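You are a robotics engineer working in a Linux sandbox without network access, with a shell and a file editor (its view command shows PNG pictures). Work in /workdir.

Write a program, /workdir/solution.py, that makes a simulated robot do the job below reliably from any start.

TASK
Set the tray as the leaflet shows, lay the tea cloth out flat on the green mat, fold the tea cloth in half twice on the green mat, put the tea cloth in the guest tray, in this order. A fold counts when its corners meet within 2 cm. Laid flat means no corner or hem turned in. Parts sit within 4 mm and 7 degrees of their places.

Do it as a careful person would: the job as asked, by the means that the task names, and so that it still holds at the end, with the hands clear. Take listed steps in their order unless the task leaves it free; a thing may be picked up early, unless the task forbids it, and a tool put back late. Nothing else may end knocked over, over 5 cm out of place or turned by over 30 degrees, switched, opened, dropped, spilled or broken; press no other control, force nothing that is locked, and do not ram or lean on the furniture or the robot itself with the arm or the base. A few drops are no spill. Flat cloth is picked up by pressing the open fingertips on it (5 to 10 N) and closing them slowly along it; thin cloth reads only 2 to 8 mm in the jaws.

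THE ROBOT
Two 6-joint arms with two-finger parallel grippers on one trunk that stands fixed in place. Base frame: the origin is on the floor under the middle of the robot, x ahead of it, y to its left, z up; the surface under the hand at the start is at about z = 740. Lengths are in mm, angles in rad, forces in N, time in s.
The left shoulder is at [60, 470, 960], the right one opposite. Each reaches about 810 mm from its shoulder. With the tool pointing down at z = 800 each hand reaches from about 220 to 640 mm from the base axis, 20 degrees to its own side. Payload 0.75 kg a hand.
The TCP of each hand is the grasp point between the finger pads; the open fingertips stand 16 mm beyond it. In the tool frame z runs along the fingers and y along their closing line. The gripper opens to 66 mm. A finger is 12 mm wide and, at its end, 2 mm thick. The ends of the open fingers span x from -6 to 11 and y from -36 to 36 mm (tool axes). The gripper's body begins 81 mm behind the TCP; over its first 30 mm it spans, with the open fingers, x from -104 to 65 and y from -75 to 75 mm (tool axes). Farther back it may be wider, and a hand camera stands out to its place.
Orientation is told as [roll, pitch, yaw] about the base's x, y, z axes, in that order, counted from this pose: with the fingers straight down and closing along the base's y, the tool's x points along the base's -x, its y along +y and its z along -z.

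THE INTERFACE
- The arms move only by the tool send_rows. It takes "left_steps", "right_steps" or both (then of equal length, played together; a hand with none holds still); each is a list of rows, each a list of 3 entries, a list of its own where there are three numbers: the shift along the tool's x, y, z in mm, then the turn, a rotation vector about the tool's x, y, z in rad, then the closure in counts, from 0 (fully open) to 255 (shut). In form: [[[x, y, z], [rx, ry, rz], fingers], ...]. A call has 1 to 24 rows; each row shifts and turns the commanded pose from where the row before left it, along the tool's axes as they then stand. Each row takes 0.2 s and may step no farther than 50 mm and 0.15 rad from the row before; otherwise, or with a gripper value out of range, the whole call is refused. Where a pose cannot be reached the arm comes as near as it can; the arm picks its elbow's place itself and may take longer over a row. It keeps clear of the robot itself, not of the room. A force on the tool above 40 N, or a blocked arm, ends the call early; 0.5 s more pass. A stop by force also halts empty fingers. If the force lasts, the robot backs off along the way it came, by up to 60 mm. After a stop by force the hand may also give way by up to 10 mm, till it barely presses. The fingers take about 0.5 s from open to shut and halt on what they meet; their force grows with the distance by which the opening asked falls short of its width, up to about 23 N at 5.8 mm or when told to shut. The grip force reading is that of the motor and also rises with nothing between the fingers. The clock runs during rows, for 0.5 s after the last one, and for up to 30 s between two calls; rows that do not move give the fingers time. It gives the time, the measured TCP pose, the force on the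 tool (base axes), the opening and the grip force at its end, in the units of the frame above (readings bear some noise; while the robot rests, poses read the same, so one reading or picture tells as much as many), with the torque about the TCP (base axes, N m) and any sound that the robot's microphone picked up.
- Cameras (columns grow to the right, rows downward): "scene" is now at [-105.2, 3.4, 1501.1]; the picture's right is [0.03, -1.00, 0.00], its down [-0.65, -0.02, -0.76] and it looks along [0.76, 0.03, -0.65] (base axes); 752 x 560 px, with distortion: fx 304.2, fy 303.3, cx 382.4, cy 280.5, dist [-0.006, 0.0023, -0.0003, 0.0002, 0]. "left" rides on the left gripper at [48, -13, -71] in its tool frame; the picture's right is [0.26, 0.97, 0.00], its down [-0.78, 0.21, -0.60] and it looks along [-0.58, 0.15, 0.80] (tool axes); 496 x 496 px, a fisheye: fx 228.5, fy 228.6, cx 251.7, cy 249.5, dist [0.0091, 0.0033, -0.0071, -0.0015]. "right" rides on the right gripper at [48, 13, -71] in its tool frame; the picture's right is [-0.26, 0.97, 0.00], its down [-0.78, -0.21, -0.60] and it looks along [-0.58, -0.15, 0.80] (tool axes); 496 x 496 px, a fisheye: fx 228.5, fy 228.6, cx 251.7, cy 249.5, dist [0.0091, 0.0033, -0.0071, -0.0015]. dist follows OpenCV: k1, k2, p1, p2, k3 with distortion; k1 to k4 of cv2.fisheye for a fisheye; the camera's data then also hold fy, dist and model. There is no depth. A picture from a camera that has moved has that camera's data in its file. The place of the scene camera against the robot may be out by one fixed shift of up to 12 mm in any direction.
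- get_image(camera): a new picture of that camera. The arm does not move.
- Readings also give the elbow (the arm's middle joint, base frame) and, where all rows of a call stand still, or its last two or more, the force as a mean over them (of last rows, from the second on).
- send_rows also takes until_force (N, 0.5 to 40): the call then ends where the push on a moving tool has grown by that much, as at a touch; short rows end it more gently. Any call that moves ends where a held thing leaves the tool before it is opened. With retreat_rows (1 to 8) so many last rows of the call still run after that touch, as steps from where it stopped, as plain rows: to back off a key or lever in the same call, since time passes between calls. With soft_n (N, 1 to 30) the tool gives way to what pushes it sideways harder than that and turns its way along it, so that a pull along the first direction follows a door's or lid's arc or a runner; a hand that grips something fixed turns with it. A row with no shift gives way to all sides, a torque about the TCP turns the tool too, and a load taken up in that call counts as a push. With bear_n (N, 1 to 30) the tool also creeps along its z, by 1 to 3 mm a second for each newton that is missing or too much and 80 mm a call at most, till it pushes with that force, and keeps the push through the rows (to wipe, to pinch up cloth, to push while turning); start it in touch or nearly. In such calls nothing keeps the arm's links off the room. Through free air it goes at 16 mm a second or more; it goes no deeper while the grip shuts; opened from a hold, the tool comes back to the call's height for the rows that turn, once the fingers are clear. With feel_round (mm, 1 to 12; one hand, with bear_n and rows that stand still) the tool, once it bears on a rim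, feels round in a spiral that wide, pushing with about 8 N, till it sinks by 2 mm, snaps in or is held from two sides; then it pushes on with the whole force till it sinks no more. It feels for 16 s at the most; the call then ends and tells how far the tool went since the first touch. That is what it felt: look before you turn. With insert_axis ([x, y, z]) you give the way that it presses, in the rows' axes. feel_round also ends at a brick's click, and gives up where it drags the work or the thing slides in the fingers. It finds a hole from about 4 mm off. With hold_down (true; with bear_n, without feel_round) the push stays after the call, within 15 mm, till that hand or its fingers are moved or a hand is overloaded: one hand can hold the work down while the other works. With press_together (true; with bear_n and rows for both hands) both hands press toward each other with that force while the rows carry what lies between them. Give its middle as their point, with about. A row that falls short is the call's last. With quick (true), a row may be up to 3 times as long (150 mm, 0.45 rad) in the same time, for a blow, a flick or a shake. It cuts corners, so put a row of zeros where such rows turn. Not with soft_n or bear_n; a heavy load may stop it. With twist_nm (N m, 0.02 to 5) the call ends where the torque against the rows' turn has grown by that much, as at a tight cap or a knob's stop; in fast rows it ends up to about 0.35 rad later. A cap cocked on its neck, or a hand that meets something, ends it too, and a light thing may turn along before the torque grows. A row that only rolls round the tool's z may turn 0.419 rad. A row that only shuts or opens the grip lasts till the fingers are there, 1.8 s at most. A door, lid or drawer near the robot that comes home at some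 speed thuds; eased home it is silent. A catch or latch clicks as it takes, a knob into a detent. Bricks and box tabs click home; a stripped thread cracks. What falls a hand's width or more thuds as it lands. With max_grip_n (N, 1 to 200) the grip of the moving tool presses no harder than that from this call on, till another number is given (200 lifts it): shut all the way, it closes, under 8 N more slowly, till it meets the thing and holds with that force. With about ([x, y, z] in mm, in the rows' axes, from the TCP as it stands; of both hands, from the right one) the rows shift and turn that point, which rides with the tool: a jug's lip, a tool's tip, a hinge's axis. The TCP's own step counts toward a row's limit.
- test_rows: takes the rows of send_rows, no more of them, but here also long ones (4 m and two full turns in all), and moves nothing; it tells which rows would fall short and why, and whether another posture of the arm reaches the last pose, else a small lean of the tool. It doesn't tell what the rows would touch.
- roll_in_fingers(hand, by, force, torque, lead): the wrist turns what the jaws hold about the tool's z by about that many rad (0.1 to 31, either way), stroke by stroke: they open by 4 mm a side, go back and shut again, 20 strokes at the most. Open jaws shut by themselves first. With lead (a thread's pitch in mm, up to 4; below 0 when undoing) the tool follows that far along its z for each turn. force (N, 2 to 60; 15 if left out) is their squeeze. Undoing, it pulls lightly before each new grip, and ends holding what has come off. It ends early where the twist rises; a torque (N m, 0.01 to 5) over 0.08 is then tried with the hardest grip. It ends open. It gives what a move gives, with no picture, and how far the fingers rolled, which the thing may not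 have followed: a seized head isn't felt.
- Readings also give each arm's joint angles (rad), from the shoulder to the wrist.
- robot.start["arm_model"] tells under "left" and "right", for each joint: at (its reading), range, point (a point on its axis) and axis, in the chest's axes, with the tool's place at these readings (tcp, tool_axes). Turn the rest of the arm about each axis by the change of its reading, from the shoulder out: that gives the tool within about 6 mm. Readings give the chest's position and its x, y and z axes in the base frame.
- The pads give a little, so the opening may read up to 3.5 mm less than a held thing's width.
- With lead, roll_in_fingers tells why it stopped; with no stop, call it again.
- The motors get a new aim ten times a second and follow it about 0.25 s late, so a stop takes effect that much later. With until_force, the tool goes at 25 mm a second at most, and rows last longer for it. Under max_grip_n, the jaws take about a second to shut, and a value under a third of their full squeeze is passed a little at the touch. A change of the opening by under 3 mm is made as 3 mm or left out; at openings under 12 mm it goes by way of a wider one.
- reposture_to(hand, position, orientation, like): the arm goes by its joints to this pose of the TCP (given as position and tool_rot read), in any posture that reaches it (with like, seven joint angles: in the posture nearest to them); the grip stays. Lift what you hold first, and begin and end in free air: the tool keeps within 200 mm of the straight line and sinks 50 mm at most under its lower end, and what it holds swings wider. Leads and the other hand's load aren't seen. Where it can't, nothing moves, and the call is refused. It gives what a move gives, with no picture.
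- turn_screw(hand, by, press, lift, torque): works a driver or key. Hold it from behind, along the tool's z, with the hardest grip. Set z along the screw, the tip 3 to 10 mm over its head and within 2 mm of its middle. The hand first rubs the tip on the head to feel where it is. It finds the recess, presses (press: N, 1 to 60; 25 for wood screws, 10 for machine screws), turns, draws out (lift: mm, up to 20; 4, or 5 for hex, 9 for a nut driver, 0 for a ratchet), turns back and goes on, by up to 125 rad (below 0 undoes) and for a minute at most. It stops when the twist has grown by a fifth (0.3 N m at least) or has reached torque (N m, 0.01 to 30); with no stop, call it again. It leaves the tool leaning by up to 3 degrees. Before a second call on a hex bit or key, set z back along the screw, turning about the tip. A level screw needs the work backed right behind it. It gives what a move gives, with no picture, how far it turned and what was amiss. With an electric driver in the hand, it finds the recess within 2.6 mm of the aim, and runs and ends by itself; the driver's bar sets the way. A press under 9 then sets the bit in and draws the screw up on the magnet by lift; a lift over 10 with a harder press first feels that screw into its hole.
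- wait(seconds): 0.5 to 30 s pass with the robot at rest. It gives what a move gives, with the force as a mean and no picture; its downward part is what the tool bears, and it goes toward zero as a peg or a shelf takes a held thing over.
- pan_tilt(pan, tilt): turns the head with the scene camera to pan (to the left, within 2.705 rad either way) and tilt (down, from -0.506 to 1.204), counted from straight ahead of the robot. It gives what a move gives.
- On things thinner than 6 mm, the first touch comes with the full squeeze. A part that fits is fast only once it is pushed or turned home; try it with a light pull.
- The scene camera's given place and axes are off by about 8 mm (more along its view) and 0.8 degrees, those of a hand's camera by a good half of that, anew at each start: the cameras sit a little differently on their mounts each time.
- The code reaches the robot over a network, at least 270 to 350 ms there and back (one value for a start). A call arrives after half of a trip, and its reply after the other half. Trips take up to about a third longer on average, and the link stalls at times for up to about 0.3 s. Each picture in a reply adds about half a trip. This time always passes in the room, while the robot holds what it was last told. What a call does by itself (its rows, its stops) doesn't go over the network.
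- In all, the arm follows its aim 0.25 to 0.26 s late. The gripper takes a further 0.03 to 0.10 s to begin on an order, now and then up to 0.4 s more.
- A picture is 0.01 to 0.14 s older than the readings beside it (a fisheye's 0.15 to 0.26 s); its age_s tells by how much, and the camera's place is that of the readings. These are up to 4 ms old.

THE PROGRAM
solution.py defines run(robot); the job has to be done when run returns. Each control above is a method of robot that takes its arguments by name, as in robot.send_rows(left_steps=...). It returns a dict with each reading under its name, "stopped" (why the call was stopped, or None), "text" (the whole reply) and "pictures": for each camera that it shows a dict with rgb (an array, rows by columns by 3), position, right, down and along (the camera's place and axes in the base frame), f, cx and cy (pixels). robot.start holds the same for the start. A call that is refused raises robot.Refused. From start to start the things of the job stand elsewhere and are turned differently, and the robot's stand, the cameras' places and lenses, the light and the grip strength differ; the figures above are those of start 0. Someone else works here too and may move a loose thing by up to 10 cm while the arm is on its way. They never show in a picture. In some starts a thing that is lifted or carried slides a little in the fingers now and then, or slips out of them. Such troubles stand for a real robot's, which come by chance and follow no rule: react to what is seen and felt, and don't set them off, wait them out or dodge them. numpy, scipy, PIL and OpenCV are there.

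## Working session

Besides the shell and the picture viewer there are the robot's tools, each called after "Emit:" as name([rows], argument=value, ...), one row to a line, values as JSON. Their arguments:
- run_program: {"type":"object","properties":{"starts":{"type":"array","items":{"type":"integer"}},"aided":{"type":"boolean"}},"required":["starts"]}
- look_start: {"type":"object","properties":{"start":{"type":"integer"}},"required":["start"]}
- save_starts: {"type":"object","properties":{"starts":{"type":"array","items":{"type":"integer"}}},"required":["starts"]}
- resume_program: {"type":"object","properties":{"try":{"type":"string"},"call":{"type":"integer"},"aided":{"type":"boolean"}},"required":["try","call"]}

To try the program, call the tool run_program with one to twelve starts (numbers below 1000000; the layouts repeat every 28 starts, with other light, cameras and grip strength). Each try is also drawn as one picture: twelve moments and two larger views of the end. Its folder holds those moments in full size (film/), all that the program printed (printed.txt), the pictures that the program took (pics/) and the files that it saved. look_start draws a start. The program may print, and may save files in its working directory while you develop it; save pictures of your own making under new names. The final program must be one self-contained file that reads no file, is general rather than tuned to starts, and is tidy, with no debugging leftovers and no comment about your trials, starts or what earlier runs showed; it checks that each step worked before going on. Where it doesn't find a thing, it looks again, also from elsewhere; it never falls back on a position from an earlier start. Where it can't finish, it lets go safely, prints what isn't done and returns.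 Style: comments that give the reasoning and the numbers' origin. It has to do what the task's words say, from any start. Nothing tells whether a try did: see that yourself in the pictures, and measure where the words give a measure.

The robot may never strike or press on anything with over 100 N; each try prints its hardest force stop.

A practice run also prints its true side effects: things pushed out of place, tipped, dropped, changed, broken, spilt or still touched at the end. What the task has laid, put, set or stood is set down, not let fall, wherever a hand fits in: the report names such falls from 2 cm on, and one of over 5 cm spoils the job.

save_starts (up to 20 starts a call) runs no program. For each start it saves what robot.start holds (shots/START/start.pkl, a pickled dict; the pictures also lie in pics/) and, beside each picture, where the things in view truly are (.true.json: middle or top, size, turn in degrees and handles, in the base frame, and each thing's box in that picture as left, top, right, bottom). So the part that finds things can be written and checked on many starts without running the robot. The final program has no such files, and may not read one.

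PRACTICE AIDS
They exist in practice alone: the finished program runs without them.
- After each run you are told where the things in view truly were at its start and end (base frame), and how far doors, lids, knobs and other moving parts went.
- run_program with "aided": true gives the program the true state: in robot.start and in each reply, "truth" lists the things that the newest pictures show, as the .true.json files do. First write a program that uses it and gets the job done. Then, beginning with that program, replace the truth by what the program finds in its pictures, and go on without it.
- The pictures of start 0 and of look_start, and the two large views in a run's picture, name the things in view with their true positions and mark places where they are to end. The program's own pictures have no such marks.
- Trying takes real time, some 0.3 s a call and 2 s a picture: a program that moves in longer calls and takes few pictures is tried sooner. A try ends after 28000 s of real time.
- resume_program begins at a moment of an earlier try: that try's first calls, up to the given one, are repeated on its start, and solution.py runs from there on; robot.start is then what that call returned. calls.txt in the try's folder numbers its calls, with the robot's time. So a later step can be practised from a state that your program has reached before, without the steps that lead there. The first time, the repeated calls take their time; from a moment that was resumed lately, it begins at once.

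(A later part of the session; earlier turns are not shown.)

```bash
cd /workdir && cat src/84_folding.py
```

```text
# ----------------------------------------------------------------- folding
# A strip's or a packet's place has its x from the first crease to the hems. The crease
# lies toward the robot, so the strip runs from right to left.

HALF = CLOTH / 2
LOWEST_LEAN = 0.73      # leaning further, a gripper's body would meet the table
FOLD_GRIP = 49.0        # the cloth buckles in steps of a sixth of 100 mm; this takes three of them
FOLD_HANG = HALF - 16   # what hangs below the fingertips from a pinched fold line
FOLD_INSET = 17.0       # from an edge to the middle of the 12 mm wide fingertips
STRIP = np.array([HALF, CLOTH])


def outline_of(place, size):
    """Points round a rectangle."""
    corners = rectangle(place, size)
    return np.linspace(corners, np.roll(corners, -1, 0), 6, endpoint=False).reshape(-1, 2)


def on_crease(lean, over):
    """The left hand's axes at a strip's crease, in the strip's axes, with the cloth turned over by that angle."""
    return about_y(-lean) @ tool_axes(np.pi / 2 + over)


def on_hems(lean, over):
    """The same for the right hand at the strip's end, slanted toward the crease."""
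    lean = np.pi / 2 - (np.pi / 2 - lean) * np.cos(over)    # it stays above the cloth, whichever face is up
    return turn([-over, 0, 0]) @ tool_axes(SLANT + np.pi, lean, SLANT + np.pi / 2)


class Folding(Spreading):
    bias = dict.fromkeys(HANDS, 0.0)    # how far beyond the middle the fold line is pinched

    # ---- the first fold
    # Carried corner to corner, so stiff a cloth buckles into a Z. So the hands pinch the fold line
    # itself and lift it: both halves then hang side by side, equally long, and are laid down together.

    def fold_line(self, tips):
        """The pinches at the middles of the two side hems, whose ends are tips[hand], near one first."""
        poses = {}
        for hand, (near, far) in tips.items():
            inward = left_of(unit(far - near)) * -SIDE[hand]
            poses[hand] = self.touching(hand, (near + far) / 2 + FOLD_INSET * inward, bearing(inward), FOLD_GRIP)
        if not all(poses.values()):
            raise Trouble("there is no room to pinch the fold line")
        return poses

    def see_tips(self, view, ends, within):
        """Those corners anew, from a hand's own camera: the outline's ends along their hem."""
        tips = []
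        for end, other in zip(ends, ends[::-1]):
            shape = Shape.seen(view, end, 130.0, scale=0.5, least_area=800)
            corner = shape and shape.nearest(end, within)
            if not corner:
                raise Trouble("a corner of the tea cloth is not where it was")
            way = unit(end - other)
            tips.append(corner.point + way * ((shape.outmost(way, corner.point, 9) - corner.point) @ way))
        return np.array(tips)

    def pinch_fold_line(self, shape):
        """Pinch the middles of both side hems. Returns the poses."""
        arms = self.arms
        tips = np.array([corner.tip for corner in shape.square()])
        tips = {"left": tips[[3, 2]], "right": tips[[0, 1]]}
        self.come_over({hand: arms.swung(hand, point + 120 * UP, axes) for hand, (point, axes) in self.fold_line(tips).items()}, FULL_OPEN)
        arms.grip(HANDS, [FULL_OPEN])
        views = {hand: arms.look(hand) for hand in HANDS}
        tips = {hand: self.see_tips(views[hand], ends, 25) for hand, ends in tips.items()}
        poses = self.fold_line({hand: ends + self.bias[hand] * unit(ends[1] - ends[0]) for hand, ends in tips.items()})
        for hand, (point, axes) in poses.items():      # the hem is seldom quite straight
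            near = Shape.seen(views[hand], point, 130.0, scale=0.5, least_area=800)
            if near:
                poses[hand] = at(near.inside(point[:2], heading(yaw_of(axes)), FOLD_INSET), point[2]), axes
        # A pinch that has taken one step of the cloth too many reads over 8 mm.
        if not self.pinch(poses, FOLD_GRIP, 48.0, within=1.8) and max(arms.opening.values()) < 5:
            # If the crease has formed a step beside the middle, one half looks some 25 mm the longer.
            arms.grip(HANDS, [0])
            drawn = {hand: self.see_tips(arms.look(hand), ends + 0.1 * (ends[::-1] - ends), 35) for hand, ends in tips.items()}
            longer = {hand: np.diff(norm(ends - arms.pose(hand)[0][:2]))[0] for hand, ends in drawn.items()}
            print(longer)
            if max(map(abs, longer.values())) < 15:
                return poses
            self.bias = {hand: 3.0 * np.sign(longer[hand]) * (abs(longer[hand]) >= 15) for hand in HANDS}
        self.bear_down(poses, PINCH_FORCE - 1)
        arms.glide(HANDS, np.linspace(14, FULL_OPEN, 9))
        raise Trouble("the fold line could not be pinched evenly")

    def first_fold(self, shape):
        arms = self.arms
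        poses = self.pinch_fold_line(shape)
        start = Pair(arms, self.room, poses).start
        start[3] -= 1.5 * np.pi
        place = self.strip_place()

        def station(ahead, height):
            return np.r_[world(place, [TAB - HALF / 2 + ahead, 0]), TABLE + height, place[2]]

        def go(stations, leans, speed, far_lean=0.0):
            paths = {hand: [] for hand in HANDS}
            for (x, y, z, yaw), lean in zip(stations, leans):
                ends = world(np.r_[x, y, yaw], [[0, -start[4] / 2], [0, start[4] / 2]])
                paths["left"].append(self.leaning("left", at(ends[0], z), lambda lean: about_z(yaw) @ on_crease(lean, 0.0), lean))
                paths["right"].append(self.leaning("right", at(ends[1], z), lambda lean: about_z(yaw) @ on_crease(lean, np.pi), far_lean))
            arms.move(paths, speed)

        # Straight up first, so that both halves are drawn in alike.
        lifted = np.r_[start[:2], TABLE + 165, place[2] + wrap(start[3] - place[2])]
        go([lifted], [0.0], 14)
        go(np.linspace(lifted, station(FOLD_HANG + BRUSH, 175), 5)[1:], [HANG_LEAN] * 4, STEADY)
        arms.grip(HANDS, [0] * 3)
        # The lower half lags behind by the bend under the fingers; a low drag draws it level.
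        down = np.r_[laying(station(FOLD_HANG + BRUSH, 0), station(30, 18), FOLD_HANG - 6), [station(22, 10), station(0, 9)]]
        go(down, np.interp(down[:, 2] - TABLE, (18, 60, 150), (LAID_LEAN, (LAID_LEAN + HANG_LEAN) / 2, HANG_LEAN)), 10)
        self.note("laid")
        self.let_go(["right"])
        arms.park(["right"])
        return place

    def strip_place(self):
        """Where the strip is laid: pointing at the robot, with its hems toward the tray."""
        low, high = self.free_width()
        return np.array([TURNED_X, max(min(-100.0, high - 160), low + 85), -np.pi / 2])

    def leaning(self, hand, point, axes_at, lean):
        """The pose at point with as much of that lean as there is room for."""
        for lean in np.arange(lean, -0.01, -0.08):
            pose = self.arms.swung(hand, point, axes_at(lean))
            if self.fits(hand, pose, 14.0):
                return pose
        raise Trouble("the %s hand can't reach where the cloth has to go" % hand)

    def strip(self, shape):
        """The place of a cloth that lies neatly folded once; else None."""
        place = shape.place + [0, 0, 0 if shape.size[0] < shape.size[1] else -np.pi / 2]
        place[2] = wrap(place[2] + np.pi / 4, np.pi) - np.pi / 4
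        corners = [shape.nearest(point, 25) for point in rectangle(place, STRIP)]
        if not all(corners):
            return None
        # Hems that miss each other by 20 mm make the strip 20 mm longer or 10 mm wider.
        tips = local(place, [corner.tip for corner in corners])
        widths, lengths = tips[[1, 2], 0] - tips[[0, 3], 0], tips[[3, 2], 1] - tips[[0, 1], 1]
        self.measured = widths, lengths
        return place if (abs(widths - 149) < 13).all() and (abs(lengths - 300) < 17).all() else None

    # ---- the second fold
    # Two layers that hang free splay apart, and a pinch from above often misses the lower one. So the
    # strip is turned to point at the robot; the hands take its near end by the faces and turn it over
    # like a page, while the far end stays on the mat.

    def take_corners(self, place):
        """The left hand raises the crease's end over the strip. The end's edge then stands as a straight
        spike on the hems' corners, and the right hand shuts sideways on both of them."""
        arms, axes = self.arms, about_z(place[2])
        point = arms.pose("left")[0]
        arms.move({"left": [self.leaning("left", point + axes @ way, lambda lean: axes @ on_crease(lean, over), lean)
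                            for way, lean, over in RAISE]}, SLOW)
        self.note("raised")
        tip = world(place, np.array([HALF / 2, -HALF]) + DRAWN_IN)
        axes = tool_axes(place[2] + np.pi / 2 + SPIKE_YAW, SPIKE_TILT)
        self.come_over({"right": arms.swung("right", at(tip, TABLE + 60) + about_z(place[2]) @ [15, -15, 0], axes)}, FULL_OPEN)
        arms.grip(["right"], [FULL_OPEN])
        near = Shape.seen(arms.look("right"), tip, 160.0, TABLE + 4, 0.5, 500)
        if near is None:
            raise Trouble("the hems' corners are not to be seen")
        tip = at(near.outmost(heading(place[2] - 1.0), tip, 50), TABLE + 4)
        self.tip = tip
        along = about_z(place[2])[:, 1]
        edge = unit(arms.pose("left")[0] - FOLD_INSET * along - tip)
        grip = tip + SPIKE_GRIP[0] * edge + SPIKE_GRIP[1] * along
        path = [arms.swung("right", grip - back * along + rise * UP, axes) for back, rise in ((42, 14), (36, 2), (0, 0))]
        if not all(self.fits("right", pose, FULL_OPEN) for pose in path):
            raise Trouble("there is no room to grip the hems' corners")
        arms.move({"right": path}, SLOW)
        self.note("under")
        arms.glide(["right"], np.linspace(FULL_OPEN, 14, 6)[1:])
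        arms.grip(["right"], [0, 0])
        self.note("shut")
        return arms.opening["right"] > 2.05        # one layer alone reads under 2 mm

    def note(self, tag):
        pass

    def page(self, foot, span, stations):
        """The hands' paths with the strip's end. foot is the place of the other end. A station is the
        fingertips' distance from that, their height, and the angle by which the end has turned over."""
        paths = {hand: [] for hand in HANDS}
        for distance, height, angle in stations:
            left, right = at(world(foot, [[HEMS_INSET - span, -distance], [HEMS_INSET, -distance]]), TABLE + height)
            # The left wrist's range ends short of the half turn.
            paths["left"].append(self.leaning("left", left, lambda lean: about_z(foot[2]) @ on_crease(lean, min(angle, 2.65)),
                                              LOWEST_LEAN + 0.35 * np.sin(angle)))
            paths["right"].append(self.leaning("right", right, lambda lean: about_z(foot[2]) @ on_hems(lean, angle), LOWEST_LEAN))
        return paths

    def second_fold(self, place):
        arms, yaw = self.arms, place[2]
        if not self.take_corners(place):
            raise Trouble("the hems' corners could not be gripped together")
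        # Lifting draws the far end in to where the hands reach it.
        span = norm(arms.pose("left")[0] - arms.pose("right")[0]) - 2
        foot = np.r_[world(place, [0, HALF]), yaw]
        goal = np.array([max(FOOT_X, self.mat[0] - MAT_SIZE[0] / 2 + HALF + 15), *place[1:]])
        up = [self.page(foot, span, [(270, 80, 0.5)]), self.page(goal, span, LIFTED)]
        arms.move({hand: up[0][hand] + up[1][hand] for hand in HANDS}, SLOW)
        foot = self.see_foot(goal)
        shares = np.array([0.0, 0.22, 0.44, 0.6, 0.78, 0.89, 1.0]) * np.pi / 2
        stations = np.c_[HALF + 5 - (HALF + 5 - END_TAB) * np.sin(shares), 10 + 114 * np.cos(shares), np.pi / 2 + shares]
        arms.move(self.page(foot, span, stations), SLOW)
        self.slip_off(HANDS)

    def see_foot(self, foot):
        """The place of the strip's far end, which lies about at foot."""
        self.arms.grip(HANDS, [0])
        shape = Shape.seen(self.arms.look("scene"), foot[:2], 320.0, least_area=3000)
        if shape is None:
            raise Trouble("the strip's far end is not to be seen")
        out, along = heading(foot[2]), left_of(heading(foot[2]))
        crease, hems = (shape.outmost(s * out + along, world(foot, [s * HALF / 2, 0]), 80) for s in (-1, 1))
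        if abs(norm(hems - crease) - HALF) > 30:
            raise Trouble("the strip's far end does not lie flat")
        return np.r_[(hems + crease) / 2, bearing(hems - crease)]


TURNED_X = 475.0
TAB = 16.0
BRUSH = 50.0
HANG_LEAN, LAID_LEAN = 0.2, 0.2
FOOT_X = 450.0
RAISE = (((8, 6, 40), 0.85, 0.1), ((47, 25, 100), 1.0, 0.2))
DRAWN_IN = np.array([-20.0, -3.0])      # how the corners move when the crease is raised
SLANT = 0.5
LIFTED = ((175, 110, 0.9), (170, 145, 1.3))
END_TAB = 33.0
HEMS_INSET = 46.0
SPIKE_YAW, SPIKE_TILT, SPIKE_GRIP = 0.25, 0.7, (19.0, 20.0)
```

```bash
cd /workdir && cat src/86_cloth.py && cat exp/e62.py exp/e71.py dry.py
```

```text
# ------------------------------------------------- the cloth from start to end
# A packet's place has its x from the second crease to the open edges.

PACKET_TOP = 4.0                    # four layers under a fingertip
EDGE_GRIP, EDGE_DEPTH = 40.0, 28.0  # the opening astride an edge, and how far in the inner finger stands


class Cloth(Folding):

    def packet(self, shape, yaw):
        """The place, near that yaw, of a cloth that lies neatly folded twice; else None."""
        self.measured = shape.size, shape.area / HALF ** 2
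        if (abs(shape.size - 157) < 22).all() and shape.area > 0.85 * HALF ** 2:
            return np.r_[shape.place[:2], yaw + wrap(shape.place[2] - yaw, np.pi / 2)]
        return None

    def compartment(self):
        """The packet's place in the tray."""
        return np.r_[world(self.tray, COMPARTMENT), self.tray[2] + np.pi / 2]

    def in_tray(self, shape):
        return (abs(local(self.compartment(), shape.outline)) < COMPARTMENT_SIZE / 2 + 4).all()

    def slide_packet(self, place, goal):
        """Press the open fingertips on its middle and take it along: the layers cling to each other."""
        shares = np.linspace(0, 1, 7)[:, None]
        places = place + np.minimum(shares * [2, 2, 1], 1) * (goal - place)
        for hand, twist in product(HANDS[::-1], np.array([0, -0.5, 0.5, 1]) * np.pi):
            path = [self.touching(hand, step[:2], step[2] + twist, FULL_OPEN) for step in places]
            if all(path) and np.ptp([self.arms.joints(hand, pose)[5] for pose in path]) < 2.5:
                break
        else:
            raise Trouble("there is no room to move the folded cloth")
        start = path[0][0] + PACKET_TOP * UP, path[0][1]
        self.come_over({hand: (start[0] + 35 * UP, start[1])}, FULL_OPEN)
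        height = PACKET_TOP + self.bear_down({hand: start}, PINCH_FORCE)[hand]
        self.arms.move({hand: [(point + height * UP, axes) for point, axes in path]}, SLOW, free=False)
        self.back_off([hand])

    def pinch_crease(self, place):
        """Pinch the middle of the second crease, which wraps all layers. The inner finger stays and pins
        them; the outer one is rolled down to the mat and sweeps the edge up. Returns the pose."""
        arms, inward = self.arms, heading(place[2])

        def astride(edge):
            pose = self.touching("right", edge + (EDGE_DEPTH - EDGE_GRIP / 2) * inward, place[2] - np.pi / 2, EDGE_GRIP)
            if pose is None:
                raise Trouble("there is no room to pinch the folded cloth")
            return pose

        def rolled(opening, height):
            roll = turn(at(-left_of(inward), 0.0) * PACKET_TOP / max(opening, 20.0))
            return {"right": (point + at((EDGE_GRIP - opening) / 2 * inward, height), roll @ axes)}

        point, axes = astride(world(place, [-HALF / 2, 0]))
        near = self.close_up({"right": (point + PACKET_TOP * UP, axes)}, 70.0, 200.0)["right"]
        if near is None:
            raise Trouble("the folded cloth is not where it was")
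        point, axes = astride(near.inside(world(place, [-HALF / 2, 0]), inward, 0.0))
        self.come_over(rolled(EDGE_GRIP, 30.0), EDGE_GRIP)
        height = self.bear_down(rolled(EDGE_GRIP, 1.0), PINCH_FORCE + 2)["right"]
        arms.move(rolled(14.0, 1.0 + height), 2.8, (EDGE_GRIP, 14.0), free=False)
        arms.grip(["right"], [0, 0])
        point = rolled(14.0, 20.0)["right"][0]
        arms.move({"right": (point, axes)}, SLOW)
        self.note("tab")
        if arms.opening["right"] < 2.8:
            raise Trouble("the folded cloth could not be pinched")
        return point, axes

    def into_tray(self, place):
        """Draw the packet over the rim with its crease ahead. Lifted clear, it would fall open."""
        arms, box = self.arms, self.compartment()
        start, axes = self.pinch_crease(place)
        axes = about_z(wrap(box[2] - place[2])) @ axes
        first = local(box, start)[0]
        arms.move({"right": [self.leaning("right", at(world(box, [x, 0]), TABLE + height),
                                          lambda lean: turn(at(-lean * left_of(heading(box[2])), 0.0)) @ axes, lean)
                             for x, height, lean in ((first - 20, 35, 0.35), *STOW)]}, 10)
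        self.slip_off(["right"])

    def fold_and_stow(self):
        """Each round takes the next step and looks at what came of it. A fold that has gone awry is
        opened again by laying the cloth out anew."""
        yaw = None      # of the packet, once there is one
        for _ in range(ROUNDS):
            try:
                if yaw is None:
                    self.second_fold(self.first_fold(self.spread()))
                    yaw = 0.0
                shape = self.survey()
                place, box = self.packet(shape, yaw), self.compartment()
                if place is None:
                    yaw = None
                    raise Trouble("the tea cloth is not folded neatly")
                if self.in_tray(shape):
                    return
                along, across = local(box, place[:2])
                if along < HALF / 2:
                    self.slide_packet(place, box - np.r_[8 * heading(box[2]), 0])
                elif abs(across) > 15 or abs(box[2] - place[2]) > 0.15:
                    # As it turns, its corners reach out by 110 mm and must pass the rim.
                    self.slide_packet(place, np.r_[world(box, [max(along, TRAY_SIZE[1] / 2 + 125), 0]), box[2]])
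                    yaw = box[2]
                else:
                    self.into_tray(place)
            except Trouble as trouble:
                self.recover(trouble)
        raise Trouble("the tea cloth is not folded and in the tray")


ROUNDS = 20
STOW = ((95, 52, 0.6), (0, 45, 0.72), (-60, 26, 0.72))

@harness
def run(robot):
    lay=layout(robot); A=Arms(robot); calibrate(A); P('layout',lay,'t',A.reply['time'])
    if lay in (0,3,10,11,15,23):
        J=setting(A); J.set_tray(); A.park(); A.look('scene')
        P('DONE',A.reply['time'],{p.name:((tp(A,p.name)[0]-J.seat_of(p)[0]).round(1).tolist(),tp(A,p.name)[1]) for p in PARTS}); return
    J=job(A); t=A.calibration.value['tray']
    J.room.put('mug',np.r_[world(t,[103,-50]),0],(60,60),860.,30.); J.room.put('bowl',np.r_[world(t,[103,50]),0],(60,60),780.,30.)
    J.fold_and_stow(); P('DONE',gaps(),local(J.tray,J.survey().place)-COMPARTMENT)
@harness
def run(robot):
    A,extra=resume(robot); J=job(A,extra); J.fold_and_stow()
"dry run: fake robot that goes where it is told"
from t21 import *
import time, sys
BASKETS=eval(open('exp/common2.py').read().split('BASKETS=')[1].split('\n')[0])
import json
def layout(n):
    f=glob.glob(f'shots/{n}/**/*scene.true.json',recursive=True)[0]; T=json.load(open(f)); T=T if isinstance(T,list) else T.get('things',T)
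    return {t['name']:t for t in T}
def make(n,base=('085_start14/',113)):
    a,room=arms_at(*base); T=layout(n); m=np.array(T['green mat']['top'][:2],float)
    a.calibration.value=dict(a.calibration.value); a.calibration.value['mat']=np.r_[m,0.]; tr=np.r_[m+[-5,-330],0.]; a.calibration.value['tray']=tr
    room=S.Room(); room.put('tray',tr,S.TRAY_SIZE,S.TRAY_TOP)
    room.put('mug',np.r_[S.world(tr,[103,-50]),0],(60,60),860.,30.); room.put('bowl',np.r_[S.world(tr,[103,50]),0],(60,60),780.,30.)
    room.put('leaflet',(690+90,m[1],0),(180,432),1010.)
    if 'bamboo basket' in T:
        b=T['bamboo basket']; room.put('basket',np.r_[b['centre'][:2] if 'centre' in b else b['middle'][:2],np.radians(b.get('turn_deg',b.get('turn',-90))+90)],(185,205),770.,25.)
    a.calls=0; a.rows=0
    def send(aims,**o):
        a.calls+=1; a.rows+=len(list(aims.values())[0])
        for h,s in aims.items():
            a.aim[h],a.closure[h]=s[-1]; q=a.aim[h]; a.q[h]=q+S.sag(h,q); a.opening[h]=(4. if f is tray else 2.3) if a.closure[h]==255 else 66*(1-a.closure[h]/255); a.force[h]=np.array([0,0,8.])
        return False
    a._send=send; a.look=lambda cam:None
    return S.Cloth(a,room)
class Fake(S.Shape):
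    def _judge(s,c): c.striped=0
def fake(place,size): return Fake(None,np.linspace(S.rectangle(place,size),np.roll(S.rectangle(place,size),-1,0),80,endpoint=False).transpose(1,0,2).reshape(-1,2),742.)
def see(place,size): S.Shape.seen=classmethod(lambda *x,**k:fake(place,size))
if __name__=='__main__':
  for kv in sys.argv[2:]: exec(kv,S.__dict__)
  for n in (eval(sys.argv[1]) if len(sys.argv)>1 else range(28)):
    J=make(n); a=J.arms; low,high=J.free_width(); o=[]; goal=J.strip_place()
    place=np.array([max(335.,J.mat[0]-165)+68,np.clip(45.0,*sorted([min(low+162,(low+high)/2),max(high-162,(low+high)/2)])),0.])
    def f1(): flat=np.r_[J.mat[0],(low+high)/2,0]; see(flat,(300,300)); lg=J.let_go; J.let_go=lambda h:(o.append([np.round(a.pose(k)[1][:2,2],2).tolist() for k in S.HANDS]),lg(h)); J.see_tips=lambda v,e,w:e; J.first_fold(fake(flat,(300,300))); f2()
    def f2():
        see(goal+[0,6,0],(138,300)); J.see_foot=lambda g:g+[12,0,0]; so=J.slip_off
        J.slip_off=lambda h:(o.append([np.round(a.pose(k)[1][:2,2],2).tolist() for k in h]),so(h)); J.second_fold(goal); J.slip_off=so
    def tray():
        pk=np.array([max(460.,J.mat[0]-25)-70,goal[1]-20,0.]); box=J.compartment(); g=np.r_[S.world(box,[max(S.local(box,pk[:2])[0],228),0]),box[2]]; J.slide_packet(pk,g); a.park(); see(g,(155,155)); a.park(); so=J.slip_off
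        J.slip_off=lambda h:(o.append([np.round(a.pose(k)[1][:2,2],2).tolist() for k in h]),so(h)); J.into_tray(g); a.park(); J.slide_packet(box+[10,10,.1],box)
    for f in (f1,tray):
        try: a.closure=dict.fromkeys(S.HANDS,0); a.park(); f(); a.park()
        except S.Trouble as t:
            import traceback; o.append((str(t),[f.name+':%d'%f.lineno for f in traceback.extract_tb(t.__traceback__)[2:]])); J=make(n); a=J.arms
    print(n,J.mat[:2],int(high-low),goal[1],o,flush=True)
```

```bash
cd /workdir && cat src/80_cloth.py
```

```text
# ------------------------------------------------------ handling the cloth

PINCH_FORCE = 7.0       # N on the open fingertips; the task says 5 to 10
CORNER_GRIP = 42.0      # openings to pinch from: narrow at a corner, to gather little,
WIDE_GRIP = 58.0        # and wide where it is crumpled, so that all layers buckle
CORNER_TILT = 0.3       # keeps the grippers' bodies apart at the two ends of a hem
# How a hanging strip comes down taut while its foot stays put, from a catenary that
# friction just holds: the hand's way ahead and its height, as shares of the length.
LAYING = np.array([[0, 1.05], [0.17, 0.93], [0.35, 0.82], [0.52, 0.69], [0.68, 0.54], [0.8, 0.41],
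                   [0.88, 0.29], [0.94, 0.18], [0.98, 0.08], [1, 0]])


def rising(start, end):
    """Stations from one to another, up first and across later."""
    shares = np.arange(1, 7)[:, None] / 6
    return start + shares ** np.array([1.5, 1.5, 0.8, 1.5, 1.5])[:len(start)] * (end - start)


def laying(start, end, length):
    """Stations that lay down what hangs by that length. What the way has beyond the length
    is used up early: brushing over the mat turns the hem backward, so that it can't tuck in."""
    way = norm((end - start)[:2])
    brushed = np.minimum(np.linspace(0, 2.2, len(LAYING)), 1) * max(way - length, 0)
    ahead = LAYING[:, 0] * length + brushed
    stations = start + (ahead / ahead[-1])[:, None] * (end - start)
    stations[:, 2] = end[2] + LAYING[:, 1] * length
    return stations


def upper(axes):
    """The way from a leaning hand's middle to its upper finger; nil if both are level."""
    return axes[:, 1] * np.clip(axes[2, 1] / 0.4, -1, 1)


class Pair:
    """Both hands as they hold one line of the cloth. A station is that line's middle (x, y, z),
    its bearing from the right hand to the left, and its length."""

    def __init__(self, arms, room, poses, upright=False):
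        self.arms, self.room = arms, room
        left, right = (poses[hand][0] for hand in HANDS)
        self.start = np.r_[(left + right) / 2, bearing(left - right), norm((left - right)[:2])]
        self.axes = {hand: tool_axes(yaw_of(axes), CORNER_TILT) if upright else axes
                     for hand, (_, axes) in poses.items()}

    def station(self, xy, z, turned=0.0):
        return np.r_[xy, z, self.start[3] + turned, self.start[4]]

    def paths(self, stations, leans=0.0):
        """The hands' poses at the stations, leaning back by so much; None if they can't reach or would meet."""
        paths = {hand: [] for hand in HANDS}
        for (x, y, z, angle, span), lean in zip(stations, np.broadcast_to(leans, len(stations))):
            swing = turn(-lean * at(heading(angle), 0.0)) @ about_z(angle - self.start[3])
            poses = [self.arms.swung(hand, at([x, y] + SIDE[hand] * span / 2 * heading(angle), z),
                                     swing @ self.axes[hand]) for hand in HANDS]
            if not all(poses) or hands_apart(poses) < 0 or min(self.room.clearance(pose, 0.0) for pose in poses) < 3:
                return None
            for hand, pose in zip(HANDS, poses):
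                paths[hand].append(pose)
        return paths

    def go(self, stations, speed, leans=0.0, **options):
        paths = self.paths(stations, leans)
        if paths is None:
            raise Trouble("the hands can't reach where the cloth has to go")
        self.arms.move(paths, speed, **options)


class ClothHands:
    """Looking at the cloth, pinching it, stroking it and letting it go."""

    def __init__(self, arms, room):
        self.arms, self.room = arms, room
        self.mat, self.tray = arms.calibration.value["mat"], arms.calibration.value["tray"]

    def survey(self):
        """The cloth's outline from the scene camera, with the hands out of the way."""
        self.arms.park()
        scene = self.arms.look("scene")
        self.room.find_leaflet(scene, self.mat)
        self.room.find_basket(scene, self.tray)
        shape = Shape.seen(scene, self.mat[:2], (560, 1300))
        if shape is None:
            raise Trouble("the tea cloth is not to be seen")
        return shape

    def free_width(self):
        """The stretch of y over which the mat is free of the basket."""
        ys = self.mat[1] + np.arange(-200.0, 201.0, 2.0)
        xs = self.mat[0] + np.arange(-170.0, 171.0, 20.0)
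        free = self.room.beside("basket", np.stack(np.meshgrid(xs, ys), -1)).min(1) > 0
        return ys[0], ys[np.argmin(np.r_[free, False]) - 1]

    def margin(self, points):
        """How far points lie inside the mat and off the basket."""
        return min((MAT_SIZE / 2 - abs(local(self.mat, points))).min(), self.room.beside("basket", points).min())

    def fits(self, hand, pose, opening):
        return pose is not None and self.arms.reaches(hand, pose) and self.room.clearance(pose, opening) > 2

    def come_over(self, poses, opening):
        """To low poses; from afar by way of a height that clears all on the table."""
        paths = {}
        for hand, (point, axes) in poses.items():
            above = None
            if norm((self.arms.pose(hand)[0] - point)[:2]) > 100:
                above = self.arms.swung(hand, at(point + [0, 50 * SIDE[hand], 0], max(point[2], 880.0)), axes)
            paths[hand] = [above or (point, axes), (point, axes)]
        self.arms.move(paths, opening=opening)

    def close_up(self, poses, height, size):
        """Hover over the poses and outline the cloth there with each hand's own camera."""
        self.come_over({hand: self.arms.swung(hand, point + height * UP, axes) or (point + 45 * UP, axes)
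                        for hand, (point, axes) in poses.items()}, FULL_OPEN)
        self.arms.grip(poses, [FULL_OPEN])
        return {hand: Shape.seen(self.arms.look(hand), point, size, point[2], size / 400, 1000)
                for hand, (point, _) in poses.items()}

    def touching(self, hand, xy, yaw, opening, liked=0.0):
        """Both fingertips on the cloth round xy, closing across yaw, and tilted as near to `liked` as
        reach and room allow. The tilt is about the closing line, so that both fingers press alike."""
        floor = TRAY_FLOOR if self.room.beside("tray", xy) < 0 else TABLE
        for tilt in sorted(np.arange(-0.32, 0.86, 0.04), key=lambda tilt: abs(tilt - liked)):
            axes = tool_axes(yaw, tilt)
            # Tilted, a fingertip stands on its corner, 5 mm from its middle.
            point = at(xy, floor) - axes @ np.array([5.0, 0, 0.9]) * np.clip(tilt / 0.15, -1, 1)
            if self.arms.reaches(hand, (point, axes)) and self.arms.joints(hand, (point + 45 * UP, axes)) is not None \
                    and self.room.clearance((point, axes), opening, ["tray"] * (floor > TABLE)) > 4:
                return point, axes
        return None

    def corner_pose(self, hand, shape, corner, yaw, opening=CORNER_GRIP):
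        """The pinch nearest to a corner that has both fingertips well on the cloth, or None.
        A pinch far from the tip would crumple it, so a narrow corner is first tried astride."""
        across = left_of(heading(yaw)) * (opening / 2 + 1)
        line = corner.tip + np.arange(-10, 11, 2)[:, None] * left_of(corner.inward)
        for inset in np.arange(22.0, 37.0 if opening == CORNER_GRIP else 80.0, 2.0):
            spots = line + inset * corner.inward
            margins = np.minimum(shape.depth(spots + across), shape.depth(spots - across))
            if margins.max() > 5.5:
                return self.touching(hand, spots[margins.argmax()], yaw, opening, CORNER_TILT)
        spots = line + 24 * corner.inward
        if opening == CORNER_GRIP and abs(heading(yaw) @ corner.inward) > 0.65:
            return self.touching(hand, spots[shape.depth(spots).argmax()], yaw, opening, CORNER_TILT)
        return None

    def corner_poses(self, hand, shape, corner):
        """The best few pinches. Closing across the corner leaves the least crease; other ways
        serve where reach or room forbid that."""
        poses = []
        for twist in (0.0, 0.4, -0.4, 0.8, -0.8, np.pi / 2):
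            for flip in (0.0, np.pi):
                pose = len(poses) < 5 and self.corner_pose(hand, shape, corner, bearing(corner.inward) + twist + flip)
                poses += [pose] if pose else []
        return poses

    def bear_down(self, poses, force):
        """From just above, press the fingertips on the cloth. Returns each aim's height over its pose."""
        self.arms.move({hand: (point - 2 * UP, axes) for hand, (point, axes) in poses.items()}, SLOW, free=False)
        return {hand: raised - 2 for hand, raised in self.arms.press(poses, force).items()}

    def pinch(self, poses, opening, lift=20.0, within=np.inf):
        """Press the open fingertips on the cloth, close slowly and lift a little. Returns the hands
        that got nothing. within is how far off the hands may come down along their closing lines."""
        arms, aimed = self.arms, poses
        self.come_over({hand: (point + 30 * UP, axes) for hand, (point, axes) in poses.items()}, opening)
        for last in (False, False, True):
            self.bear_down(aimed, PINCH_FORCE)
            off = {hand: (arms.pose(hand)[0] - point) @ axes[:, 1] for hand, (point, axes) in poses.items()}
            aimed = {hand: (point - off[hand] * axes[:, 1], axes) for hand, (point, axes) in aimed.items() if abs(off[hand]) > within}
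            if last or not aimed:
                break
            arms.move({hand: (arms.pose(hand)[0] + 4 * UP, axes) for hand, (_, axes) in aimed.items()}, SLOW)
            arms.move({hand: (point + 30 * UP, axes) for hand, (point, axes) in aimed.items()}, 14)
        # Under 12 mm the jaws go by way of a wider opening, so the last step is one jump.
        arms.glide(poses, np.linspace(opening, 14, 9)[1:])
        arms.grip(poses, [0, 0])
        arms.move({hand: (point + lift * UP, axes) for hand, (point, axes) in poses.items()}, SLOW)
        return [hand for hand in poses if not arms.holds(hand)]

    def pinch_corners(self, corners, poses):
        """Pinch {hand: corner} at about these poses, each placed anew by a close look.
        Returns how far from the tips the hands hold."""
        insets = {}
        for opening in (CORNER_GRIP, WIDE_GRIP):
            for hand, near in self.close_up(poses, 70.0, 180.0).items():
                # A corner that stands up shows elsewhere from here than from the scene camera.
                on_cloth = near is not None and near.depth(poses[hand][0][:2]) > 0
                found = near and (near.nearest(corners[hand].tip, 25 if on_cloth else 45) or corners[hand])
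                pose = found and self.corner_pose(hand, near, found, yaw_of(poses[hand][1]), opening)
                if not pose and not on_cloth:
                    raise Trouble("a corner of the tea cloth is not where it was")
                pose = pose or poses[hand]
                poses, insets[hand] = {**poses, hand: pose}, norm(pose[0][:2] - found.tip)
            poses = {hand: poses[hand] for hand in self.pinch(poses, opening)}
            if not poses:
                return insets
        raise Trouble("a corner of the tea cloth could not be pinched")

    def unpinch(self, hands, opening):
        """The pinch backwards: pressing while the fingers open irons its crease out."""
        poses = {}
        for hand in hands:
            point, axes = self.arms.pose(hand)
            poses[hand] = self.touching(hand, point[:2], yaw_of(axes), opening, CORNER_TILT)
        pressing = {hand: pose for hand, pose in poses.items() if pose}
        if pressing and hands_apart([pressing.get(hand) or self.arms.pose(hand) for hand in HANDS]) > 2:
            self.bear_down(pressing, PINCH_FORCE - 1)
        self.arms.glide(hands, np.r_[np.linspace(14, opening, 6), opening, opening])
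        self.back_off(hands)

    def let_go(self, hands):
        self.arms.grip(hands, [32.0])
        self.back_off(hands)

    def slip_off(self, hands):
        """Leaning hands let go: the lower finger stays while the jaws open, then slides out from under."""
        poses = {hand: self.arms.pose(hand) for hand in hands}
        poses = {hand: (point + 7 * upper(axes), axes) for hand, (point, axes) in poses.items()}
        self.arms.move(poses, 4, opening=14.0)
        self.arms.grip(hands, [14.0])
        # They right themselves as they back away, or the wrists would meet the trunk.
        paths = {hand: [self.arms.swung(hand, point + rise * UP - back * unit(at(axes[:, 2], 0.0)),
                                        turn(righted * unit(np.cross(UP, axes[:, 2]))) @ axes)
                        for back, rise, righted in ((20, 16, 0.12), (33, 48, 0.25), (36, 95, 0.3))]
                 for hand, (point, axes) in poses.items()}
        for legs, opening in ((slice(0, 1), 14.0), (slice(1, 3), (14.0, 60.0))):
            self.arms.move({hand: [pose for pose in path[legs] if pose] for hand, path in paths.items() if any(path[legs])},
                           SLOW, opening)

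    def back_off(self, hands):
        try:
            self.arms.shift(hands, lambda axes: (12 * UP, 20 * UP - 50 * axes[:, 2]), 14)
        except Crowded:
            self.arms.shift(hands, lambda axes: (25 * UP,), 14)

    def stroking(self, hand, points):
        """The ways to hold a hand with shut fingers on its way through these points, the plainest first."""
        outward = bearing(np.mean(points, 0) - SHOULDER[hand][:2])
        farthest = max(points, key=lambda xy: norm(xy - SHOULDER[hand][:2]))
        for twist, tilt in ((0.0, 0.0), (0.0, 0.5), (0.6, 0.3), (-0.6, 0.3), (1.2, 0.2), (-1.2, 0.2)):
            pose = self.touching(hand, farthest, outward + twist, 0.0, tilt)
            tilt = pose and np.arcsin(pose[1][:2, 2] @ heading(outward + twist))
            path = pose and [self.touching(hand, xy, outward + twist, 0.0, tilt) for xy in points]
            if path and all(path):
                yield path

    def stroke(self, lines):
        """Press shut fingertips on the cloth and slide them through lines[hand]: the cloth clings
        to them more than to the mat. Returns whether there was room for that."""
        choices = product(*(self.stroking(hand, points) for hand, points in lines.items()))
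        paths = next((dict(zip(lines, paths)) for paths in choices
                      if len(paths) == 1 or min(map(hands_apart, zip(*paths))) > 8), None)
        if paths is None:
            return False
        starts = {hand: path[0] for hand, path in paths.items()}
        self.come_over({hand: (point + 35 * UP, axes) for hand, (point, axes) in starts.items()}, 0.0)
        heights = self.bear_down(starts, PINCH_FORCE)
        self.arms.move({hand: [(point + (heights[hand] - 1) * UP, axes) for point, axes in path]
                        for hand, path in paths.items()}, SLOW, free=False)
        self.back_off(paths)
        return True
```

```bash
cd /workdir && cat src/82_spreading.py
```

```text
class Spreading(ClothHands):
    """Gets the cloth out of its basket and flat on the mat. Each round looks at how it lies
    and does the one thing that helps most."""
    nudged = False

    def spread(self, held=()):
        """Returns the flat cloth's outline. held are spots at which it was last held."""
        tried, strokes, lack = [], 0, np.inf
        for _ in range(36):
            shape = self.survey()
            corners = shape.square()
            on_basket = (self.room.beside("basket", shape.outline) < 8).mean()
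            try:
                if on_basket < 0.3 and self.make_room(shape):
                    continue
                if corners:
                    before, lack = lack, self.lack_of(shape, corners)
                    # Strokes take out ripples. If they no longer help, only ripples may be left.
                    strokes += 1 if lack < 0.8 * before else 2
                    if lack > 1 and strokes < 10 and self.smooth(shape, corners):
                        continue
                    if lack < 1.6:
                        return shape
                strokes, lack = 0, np.inf
                pair = None if on_basket > 0.3 else self.best_pair(shape, tried, held, hems_only=on_basket > 0.03)
                if pair:
                    held = self.hang_and_lay(*pair)
                elif on_basket > 0.85:
                    self.out_of_basket(shape, tried)
                else:
                    self.draw_out(shape, tried, on_basket > 0.03)
            except Trouble as trouble:
                self.recover(trouble)
        raise Trouble("the tea cloth would not lie flat")

    def recover(self, trouble):
        """After a slip or a stop: set down what is still held, and free the hands."""
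        print("trying again:", trouble)
        poses = {hand: self.arms.pose(hand) for hand in HANDS if self.arms.holds(hand)}
        if len(poses) == 2 or any(point[2] > TABLE + 60 for point, _ in poses.values()):
            with suppress(Trouble):
                self.set_down(poses)
        with suppress(Trouble):
            self.let_go(HANDS)

    def set_down(self, poses):
        """Lower what the hands hold as far as there is room, drawing it toward the mat's middle."""
        middle = np.mean([point for point, _ in poses.values()], 0)
        aside = np.array([self.mat[0] - 60, np.mean(self.free_width())]) - middle[:2]
        for height in np.arange(TABLE + 14, middle[2], 15.0):
            for share in (1.0, 0.5, 0.0):
                low = {hand: self.arms.swung(hand, at(point[:2] + share * aside, height),
                                             tool_axes(yaw_of(axes), CORNER_TILT), most=0.8)
                       for hand, (point, axes) in poses.items()}
                if all(self.fits(hand, pose, 32.0) for hand, pose in low.items()):
                    with suppress(Crowded):
                        return self.arms.move(low, 14)

    @staticmethod
    def repeats(tried, points):
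        """How often these spots have been tried already."""
        return sum(np.shape(old) == np.shape(points) and norm(old - points).max() < 20 for old in tried)

    # ---- onto the mat

    def out_of_basket(self, shape, tried):
        """Draw the cloth onto the mat by the smoother of its two corners on that side."""
        hand = "left"
        over = self.arms.reaching(hand, at(shape.place[:2], BASKET_FLOOR + 5))
        shape = over and self.close_up({hand: over}, 190.0, 340.0)[hand]
        if shape is None:
            raise Trouble("the tea cloth was not found in its basket")
        options = []
        box = rectangle(shape.place, shape.size)
        for corner, before, after in zip(box, np.roll(box, 1, 0), np.roll(box, -1, 0)):
            inward = unit(unit(before - corner) + unit(after - corner))
            spot = corner + 57 * inward
            # Blue hardly tells the stripes from the ground, so its changes are the shadows of folds.
            patch = corner + 45 * inward + np.mgrid[-12:13:2, -12:13:2].reshape(2, -1).T
            rough = np.log(shape.view.colours(at(patch, shape.z))[:, 2] + 5).std()
            # Facing outward, the hand can tilt toward the mat later.
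            pose = at(spot, BASKET_FLOOR), tool_axes(bearing(-inward))
            if self.arms.reaches(hand, pose):
                options.append((rough + (inward[1] < 0) + 2 * self.repeats(tried, spot), pose, inward))
        if not options:
            raise Trouble("the basket is out of reach")
        _, pose, inward = min(options, key=lambda option: option[0])
        tried.append(pose[0][:2])
        if self.pinch({hand: pose}, WIDE_GRIP - 4, lift=45.0):
            raise Trouble("the tea cloth could not be pinched in its basket")
        self.drag(hand, self.mat[:2] + [-20, -20], inward)

    def make_room(self, shape):
        """An empty basket that stands on the mat, and leaves the hands no room beside the cloth,
        is nudged aside from within: once, and by 35 mm only. Returns whether it was."""
        if self.nudged or np.ptp(self.free_width()) > CLOTH + 65:
            return False
        place = self.room.things["basket"][0]
        way = left_of(heading(wrap(place[2], np.pi / 2)))
        line = place[:2] + np.arange(150.0)[:, None] * way
        # Wall and finger together take up 15 mm.
        touch = line[np.argmax(self.room.beside("basket", line) > 0)] - 15 * way
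        start, end = (self.arms.reaching("left", at(touch + ahead * way, TABLE + 16), 0.0) for ahead in (-25, 35))
        if not start or not end or shape.depth(start[0][:2]) > -15:
            return False
        self.nudged = True
        self.come_over({"left": (start[0] + 50 * UP, start[1])}, 0.0)
        self.arms.move({"left": [start, end, (end[0] - at(12 * way, 0.0), end[1])]}, 6)
        self.back_off(["left"])
        return True

    def drag(self, hand, goal, inward):
        """Draw a held corner to goal, or as far as the hand reaches, with the cloth trailing."""
        point, axes = self.arms.pose(hand)
        way = goal - point[:2]
        axes = tool_axes(yaw_of(axes) + np.clip(wrap(bearing(-way) - bearing(inward)), -1.2, 1.2))
        for share in np.arange(1, 0.1, -0.05):
            end = point[:2] + share * way
            path = [self.arms.swung(hand, at(xy, z), axes)
                    for xy, z in ((end - 0.3 * share * way, max(point[2], TABLE + 15)), (end, TABLE + 12))]
            if all(path) and self.touching(hand, end, yaw_of(axes), 50.0):
                self.arms.move({hand: path}, 12)
                return self.unpinch([hand], 50.0)
        raise Trouble("there is no room to draw the tea cloth out")

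    def draw_out(self, shape, tried, from_basket):
        """Draw the cloth by one corner: away from the basket, or else toward the mat's far or near side."""
        options = []
        for corner in shape.corners:
            if from_basket:
                goal = self.mat[:2] + [40, -165]
            else:
                goal = np.array([self.mat[0] + 150 * np.sign(self.mat[0] - shape.place[0]), np.mean(self.free_width())])
            for hand in HANDS:
                for pose in self.corner_poses(hand, shape, corner)[:1]:
                    behind = (shape.place[:2] - corner.tip) @ unit(goal - shape.place[:2])
                    cost = behind + 40 * corner.angle + 0.3 * norm(goal - SHOULDER[hand][:2])
                    options.append((cost + 100 * self.repeats(tried, corner.tip), hand, corner, pose, goal))
        if not options:
            raise Trouble("no corner of the tea cloth is within reach")
        _, hand, corner, pose, goal = min(options, key=lambda option: option[0])
        tried.append(corner.tip)
        self.pinch_corners({hand: corner}, {hand: pose})
        self.drag(hand, goal, corner.inward)

    # ---- opening it by its own weight

    def best_pair(self, shape, tried, held, hems_only):
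        """The two corners most likely to be the ends of one hem, by hand; the pinches there;
        whether the cloth then trails away from the robot; and whether a hem was seen."""
        options = []
        for first in shape.corners:
            for second in shape.corners:
                line = first.tip - second.tip
                # Going counter-clockwise from first to second, the bulk of the cloth lies to the left.
                if norm(line) < 140 or (shape.outline.mean(0) - first.tip) @ left_of(line) > 0:
                    continue
                hem = shape.hem(first, second)
                # The weights are log odds, fitted to pictures of crumpled cloth with known corners.
                merit = sum(0.8 * abs(c.striped) + 1.6 * (c.angle < 1.75) - 0.7 * (c.angle > 2) for c in (first, second))
                merit += 0.7 * hem - max(norm(line) - CLOTH, 0) / 20
                # On a cloth that lies nearly open, a short side ends in a tuck: that has to hang free.
                merit -= max(CLOTH - 10 - norm(line), 0) / (12 if shape.area > 0.72 * CLOTH ** 2 else 100)
                merit -= max(Shape.STEP * len(shape.edge(first, second)) - CLOTH - 20, 0) / 17
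                # Weight opens only the folds that run across the hang, so the next hem is another.
                merit -= 2.5 * all(any(norm(c.tip - spot) < 75 for spot in held) for c in (first, second))
                merit -= 1.5 * self.repeats(tried, np.array([first.tip, second.tip]))
                for away in (True, False):
                    across = unit(line)[1] * (1 if away else -1)
                    if across > -0.3 and (hem or not hems_only):
                        options.append((merit + 0.5 * away + 0.2 * across, first, second, away, hem))
        for _, first, second, away, hem in sorted(options, key=lambda option: -option[0])[:12]:
            corners = dict(zip(HANDS, (first, second) if away else (second, first)))
            lefts, rights = (self.corner_poses(hand, shape, corners[hand]) for hand in HANDS)
            for i, j in sorted(np.ndindex(len(lefts), len(rights)), key=sum):
                poses = {"left": lefts[i], "right": rights[j]}
                if hands_apart([lefts[i], rights[j]]) > 15 \
                        and self.hanging_route(Pair(self.arms, self.room, poses, upright=True), away, hem):
                    tried.append(np.array([first.tip, second.tip]))
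                    return corners, poses, away, hem
        return None

    def hanging_route(self, pair, away, hem, squared=1.0):
        """The stations up into the air and those down onto the mat, or None if out of reach.
        squared is the share of the turn that would bring the hem in line with the mat. The cloth
        is laid the way round that it was picked up; otherwise the held hem tucks in."""
        low, high = self.free_width()
        y = np.clip(0.0, *sorted([min(low + 185, (low + high) / 2), max(high - 185, (low + high) / 2)]))
        turned = squared * wrap(np.pi / 2 - pair.start[3])
        # The pinches sit 27 mm from the hem and gather 40 mm more; an unknown hold may hang longer.
        length = CLOTH - 67 if hem else CLOTH - 30
        middle, way = np.array([self.mat[0], y]), heading(pair.start[3] + turned - np.pi / 2) * (1 if away else -1)
        end = pair.station(middle - 130 * way, TABLE + 12, turned)
        for ahead in np.arange(190.0, 90.0, -15.0):
            start = pair.station(middle + ahead * way, TABLE + length + 60, turned)
            up = rising(pair.start, np.r_[(start[:2] + end[:2]) / 2, start[2:]])
            down = np.r_[[start], laying(start, end, length)]
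            clear = self.room.beside("leaflet", start[:2] + np.array([[0, -150], [0, 150]])).min() > 15
            if clear and pair.paths(np.r_[up, down]):
                return up, down
        return None

    def hang_and_lay(self, corners, poses, away, hem):
        """Lift the cloth by two corners, so that it falls open, and lay it down again. Returns where they lie."""
        insets = self.pinch_corners(corners, poses)
        pair = Pair(self.arms, self.room, {hand: self.arms.pose(hand) for hand in HANDS}, upright=True)
        route = next(filter(None, (self.hanging_route(pair, away, hem, squared) for squared in (1.0, 0.8, 0.6))), None)
        if route is None:
            raise Trouble("the tea cloth can't be lifted from where it is held")
        up, down = route
        pair.go(up, STEADY)
        # Each pinch has gathered the hem as far as its inner fingertip.
        taut = CLOTH - (sum(insets.values()) + CORNER_GRIP) / np.sqrt(2) if hem else 340.0
        for span in np.arange(taut, pair.start[4] + 5, -15.0):
            if pair.paths([np.r_[station[:4], span] for station in np.r_[up[-1:], down]]):
                pair.go([np.r_[up[-1, :4], span]], 5, until_force=7.0)
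                down[:, 4] = np.clip(norm(self.arms.pose("left")[0] - self.arms.pose("right")[0]), pair.start[4], span)
                break
        pair.go(down[:2], 14)
        self.arms.grip(HANDS, [0] * 4)      # the swinging dies away
        pair.go(down[2:], 12)
        spots = [self.arms.pose(hand)[0][:2] for hand in HANDS]
        self.unpinch(HANDS, 50.0)
        return spots

    # ---- smoothing

    def goal_of(self, tips):
        """The place nearest to the present one at which the whole square is on the mat."""
        place = square_place(tips)
        low, high = self.free_width()
        most = np.clip((high - low - CLOTH - 16) / CLOTH, 0.0, 0.12)
        yaw = self.mat[2] + np.clip(place[2] - self.mat[2], -most, most)
        half = CLOTH / 2 * (1 + abs(yaw - self.mat[2])) + 14
        room = max(MAT_SIZE[0] / 2 - half, 0), max((high - low) / 2 - half, 0)
        middle = np.array([self.mat[0], (low + high) / 2])
        return np.r_[middle + np.clip(place[:2] - middle, np.negative(room), room), yaw]

    def lack_of(self, shape, corners):
        """Below 1 if the cloth lies flat on the mat. Flat, the outline measures 97 % of the
        square, and its tips come within 8 mm of the square's; a turned-in hem takes 7 % or more."""
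        tips = np.array([corner.tip for corner in corners])
        askew = norm(tips - rectangle(square_place(tips), (CLOTH, CLOTH))).max()
        astray = norm(rectangle(square_place(tips), (CLOTH, CLOTH)) - rectangle(self.goal_of(tips), (CLOTH, CLOTH))).max()
        blunt = max(corner.blunt for corner in corners)
        return max(askew / 8, astray / 11, (0.975 - shape.area / CLOTH ** 2) / 0.025, (blunt - 4) / 5)

    def smooth(self, shape, corners):
        """Stroke two spots on the outline outward to where they belong. Returns whether that could be done."""
        tips = np.array([corner.tip for corner in corners])
        goal = self.goal_of(tips)
        shift = goal[:2] - tips.mean(0)
        outward = unit(rectangle(goal, (1, 1)) - goal[:2])
        ways = rectangle(goal, (CLOTH, CLOTH)) - tips
        # Cloth can be pulled but not pushed, and the soft joints give 4 mm.
        ways += outward * (4 + np.maximum(-(ways * outward).sum(1, keepdims=True), 0))
        starts = np.array([shape.inside(tip, -way, 20.0) for tip, way in zip(tips, outward)])
        options = []
        for left, right in ((3, 1), (2, 0), (3, 0), (2, 1)):
            diagonal = abs(left - right) == 2
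            merit = norm(ways[[left, right]]).sum() * (1 if diagonal else 0.7)
            options.append((merit, {"left": (starts[left], ways[left]), "right": (starts[right], ways[right])}))
        for across in heading(square_place(tips)[2] + np.array([0, np.pi / 2])):
            # A ripple that runs out at two sides draws them in; it is pulled out where that shows most.
            ends = min(shape.chords(across), key=lambda ends: norm(ends[1] - ends[0]))
            lack = CLOTH - 3 - norm(ends[1] - ends[0])
            pulls = [(end - 20 * s * across, s * (lack / 2 + 4) * across) for end, s in zip(ends, (-1, 1))]
            options += [(lack + 4, dict(zip(HANDS, order))) for order in (pulls[::-1], pulls)]
        if norm(shift) > 20:
            # It has to move as a whole: by the middle of the hem that goes ahead.
            middles = (tips + np.roll(tips, -1, 0)) / 2
            middle = middles[np.argmax(middles @ shift)]
            start = shape.inside(middle, unit(tips.mean(0) - middle), 20.0)
            options += [(3 * norm(shift) + SIDE[hand] * start[1] / 100, {hand: (start, 1.1 * shift)}) for hand in HANDS]
        return any(self.stroke({hand: [start, start + way] for hand, (start, way) in strokes.items()})
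                   for _, strokes in sorted(options, key=lambda option: -option[0]))
```

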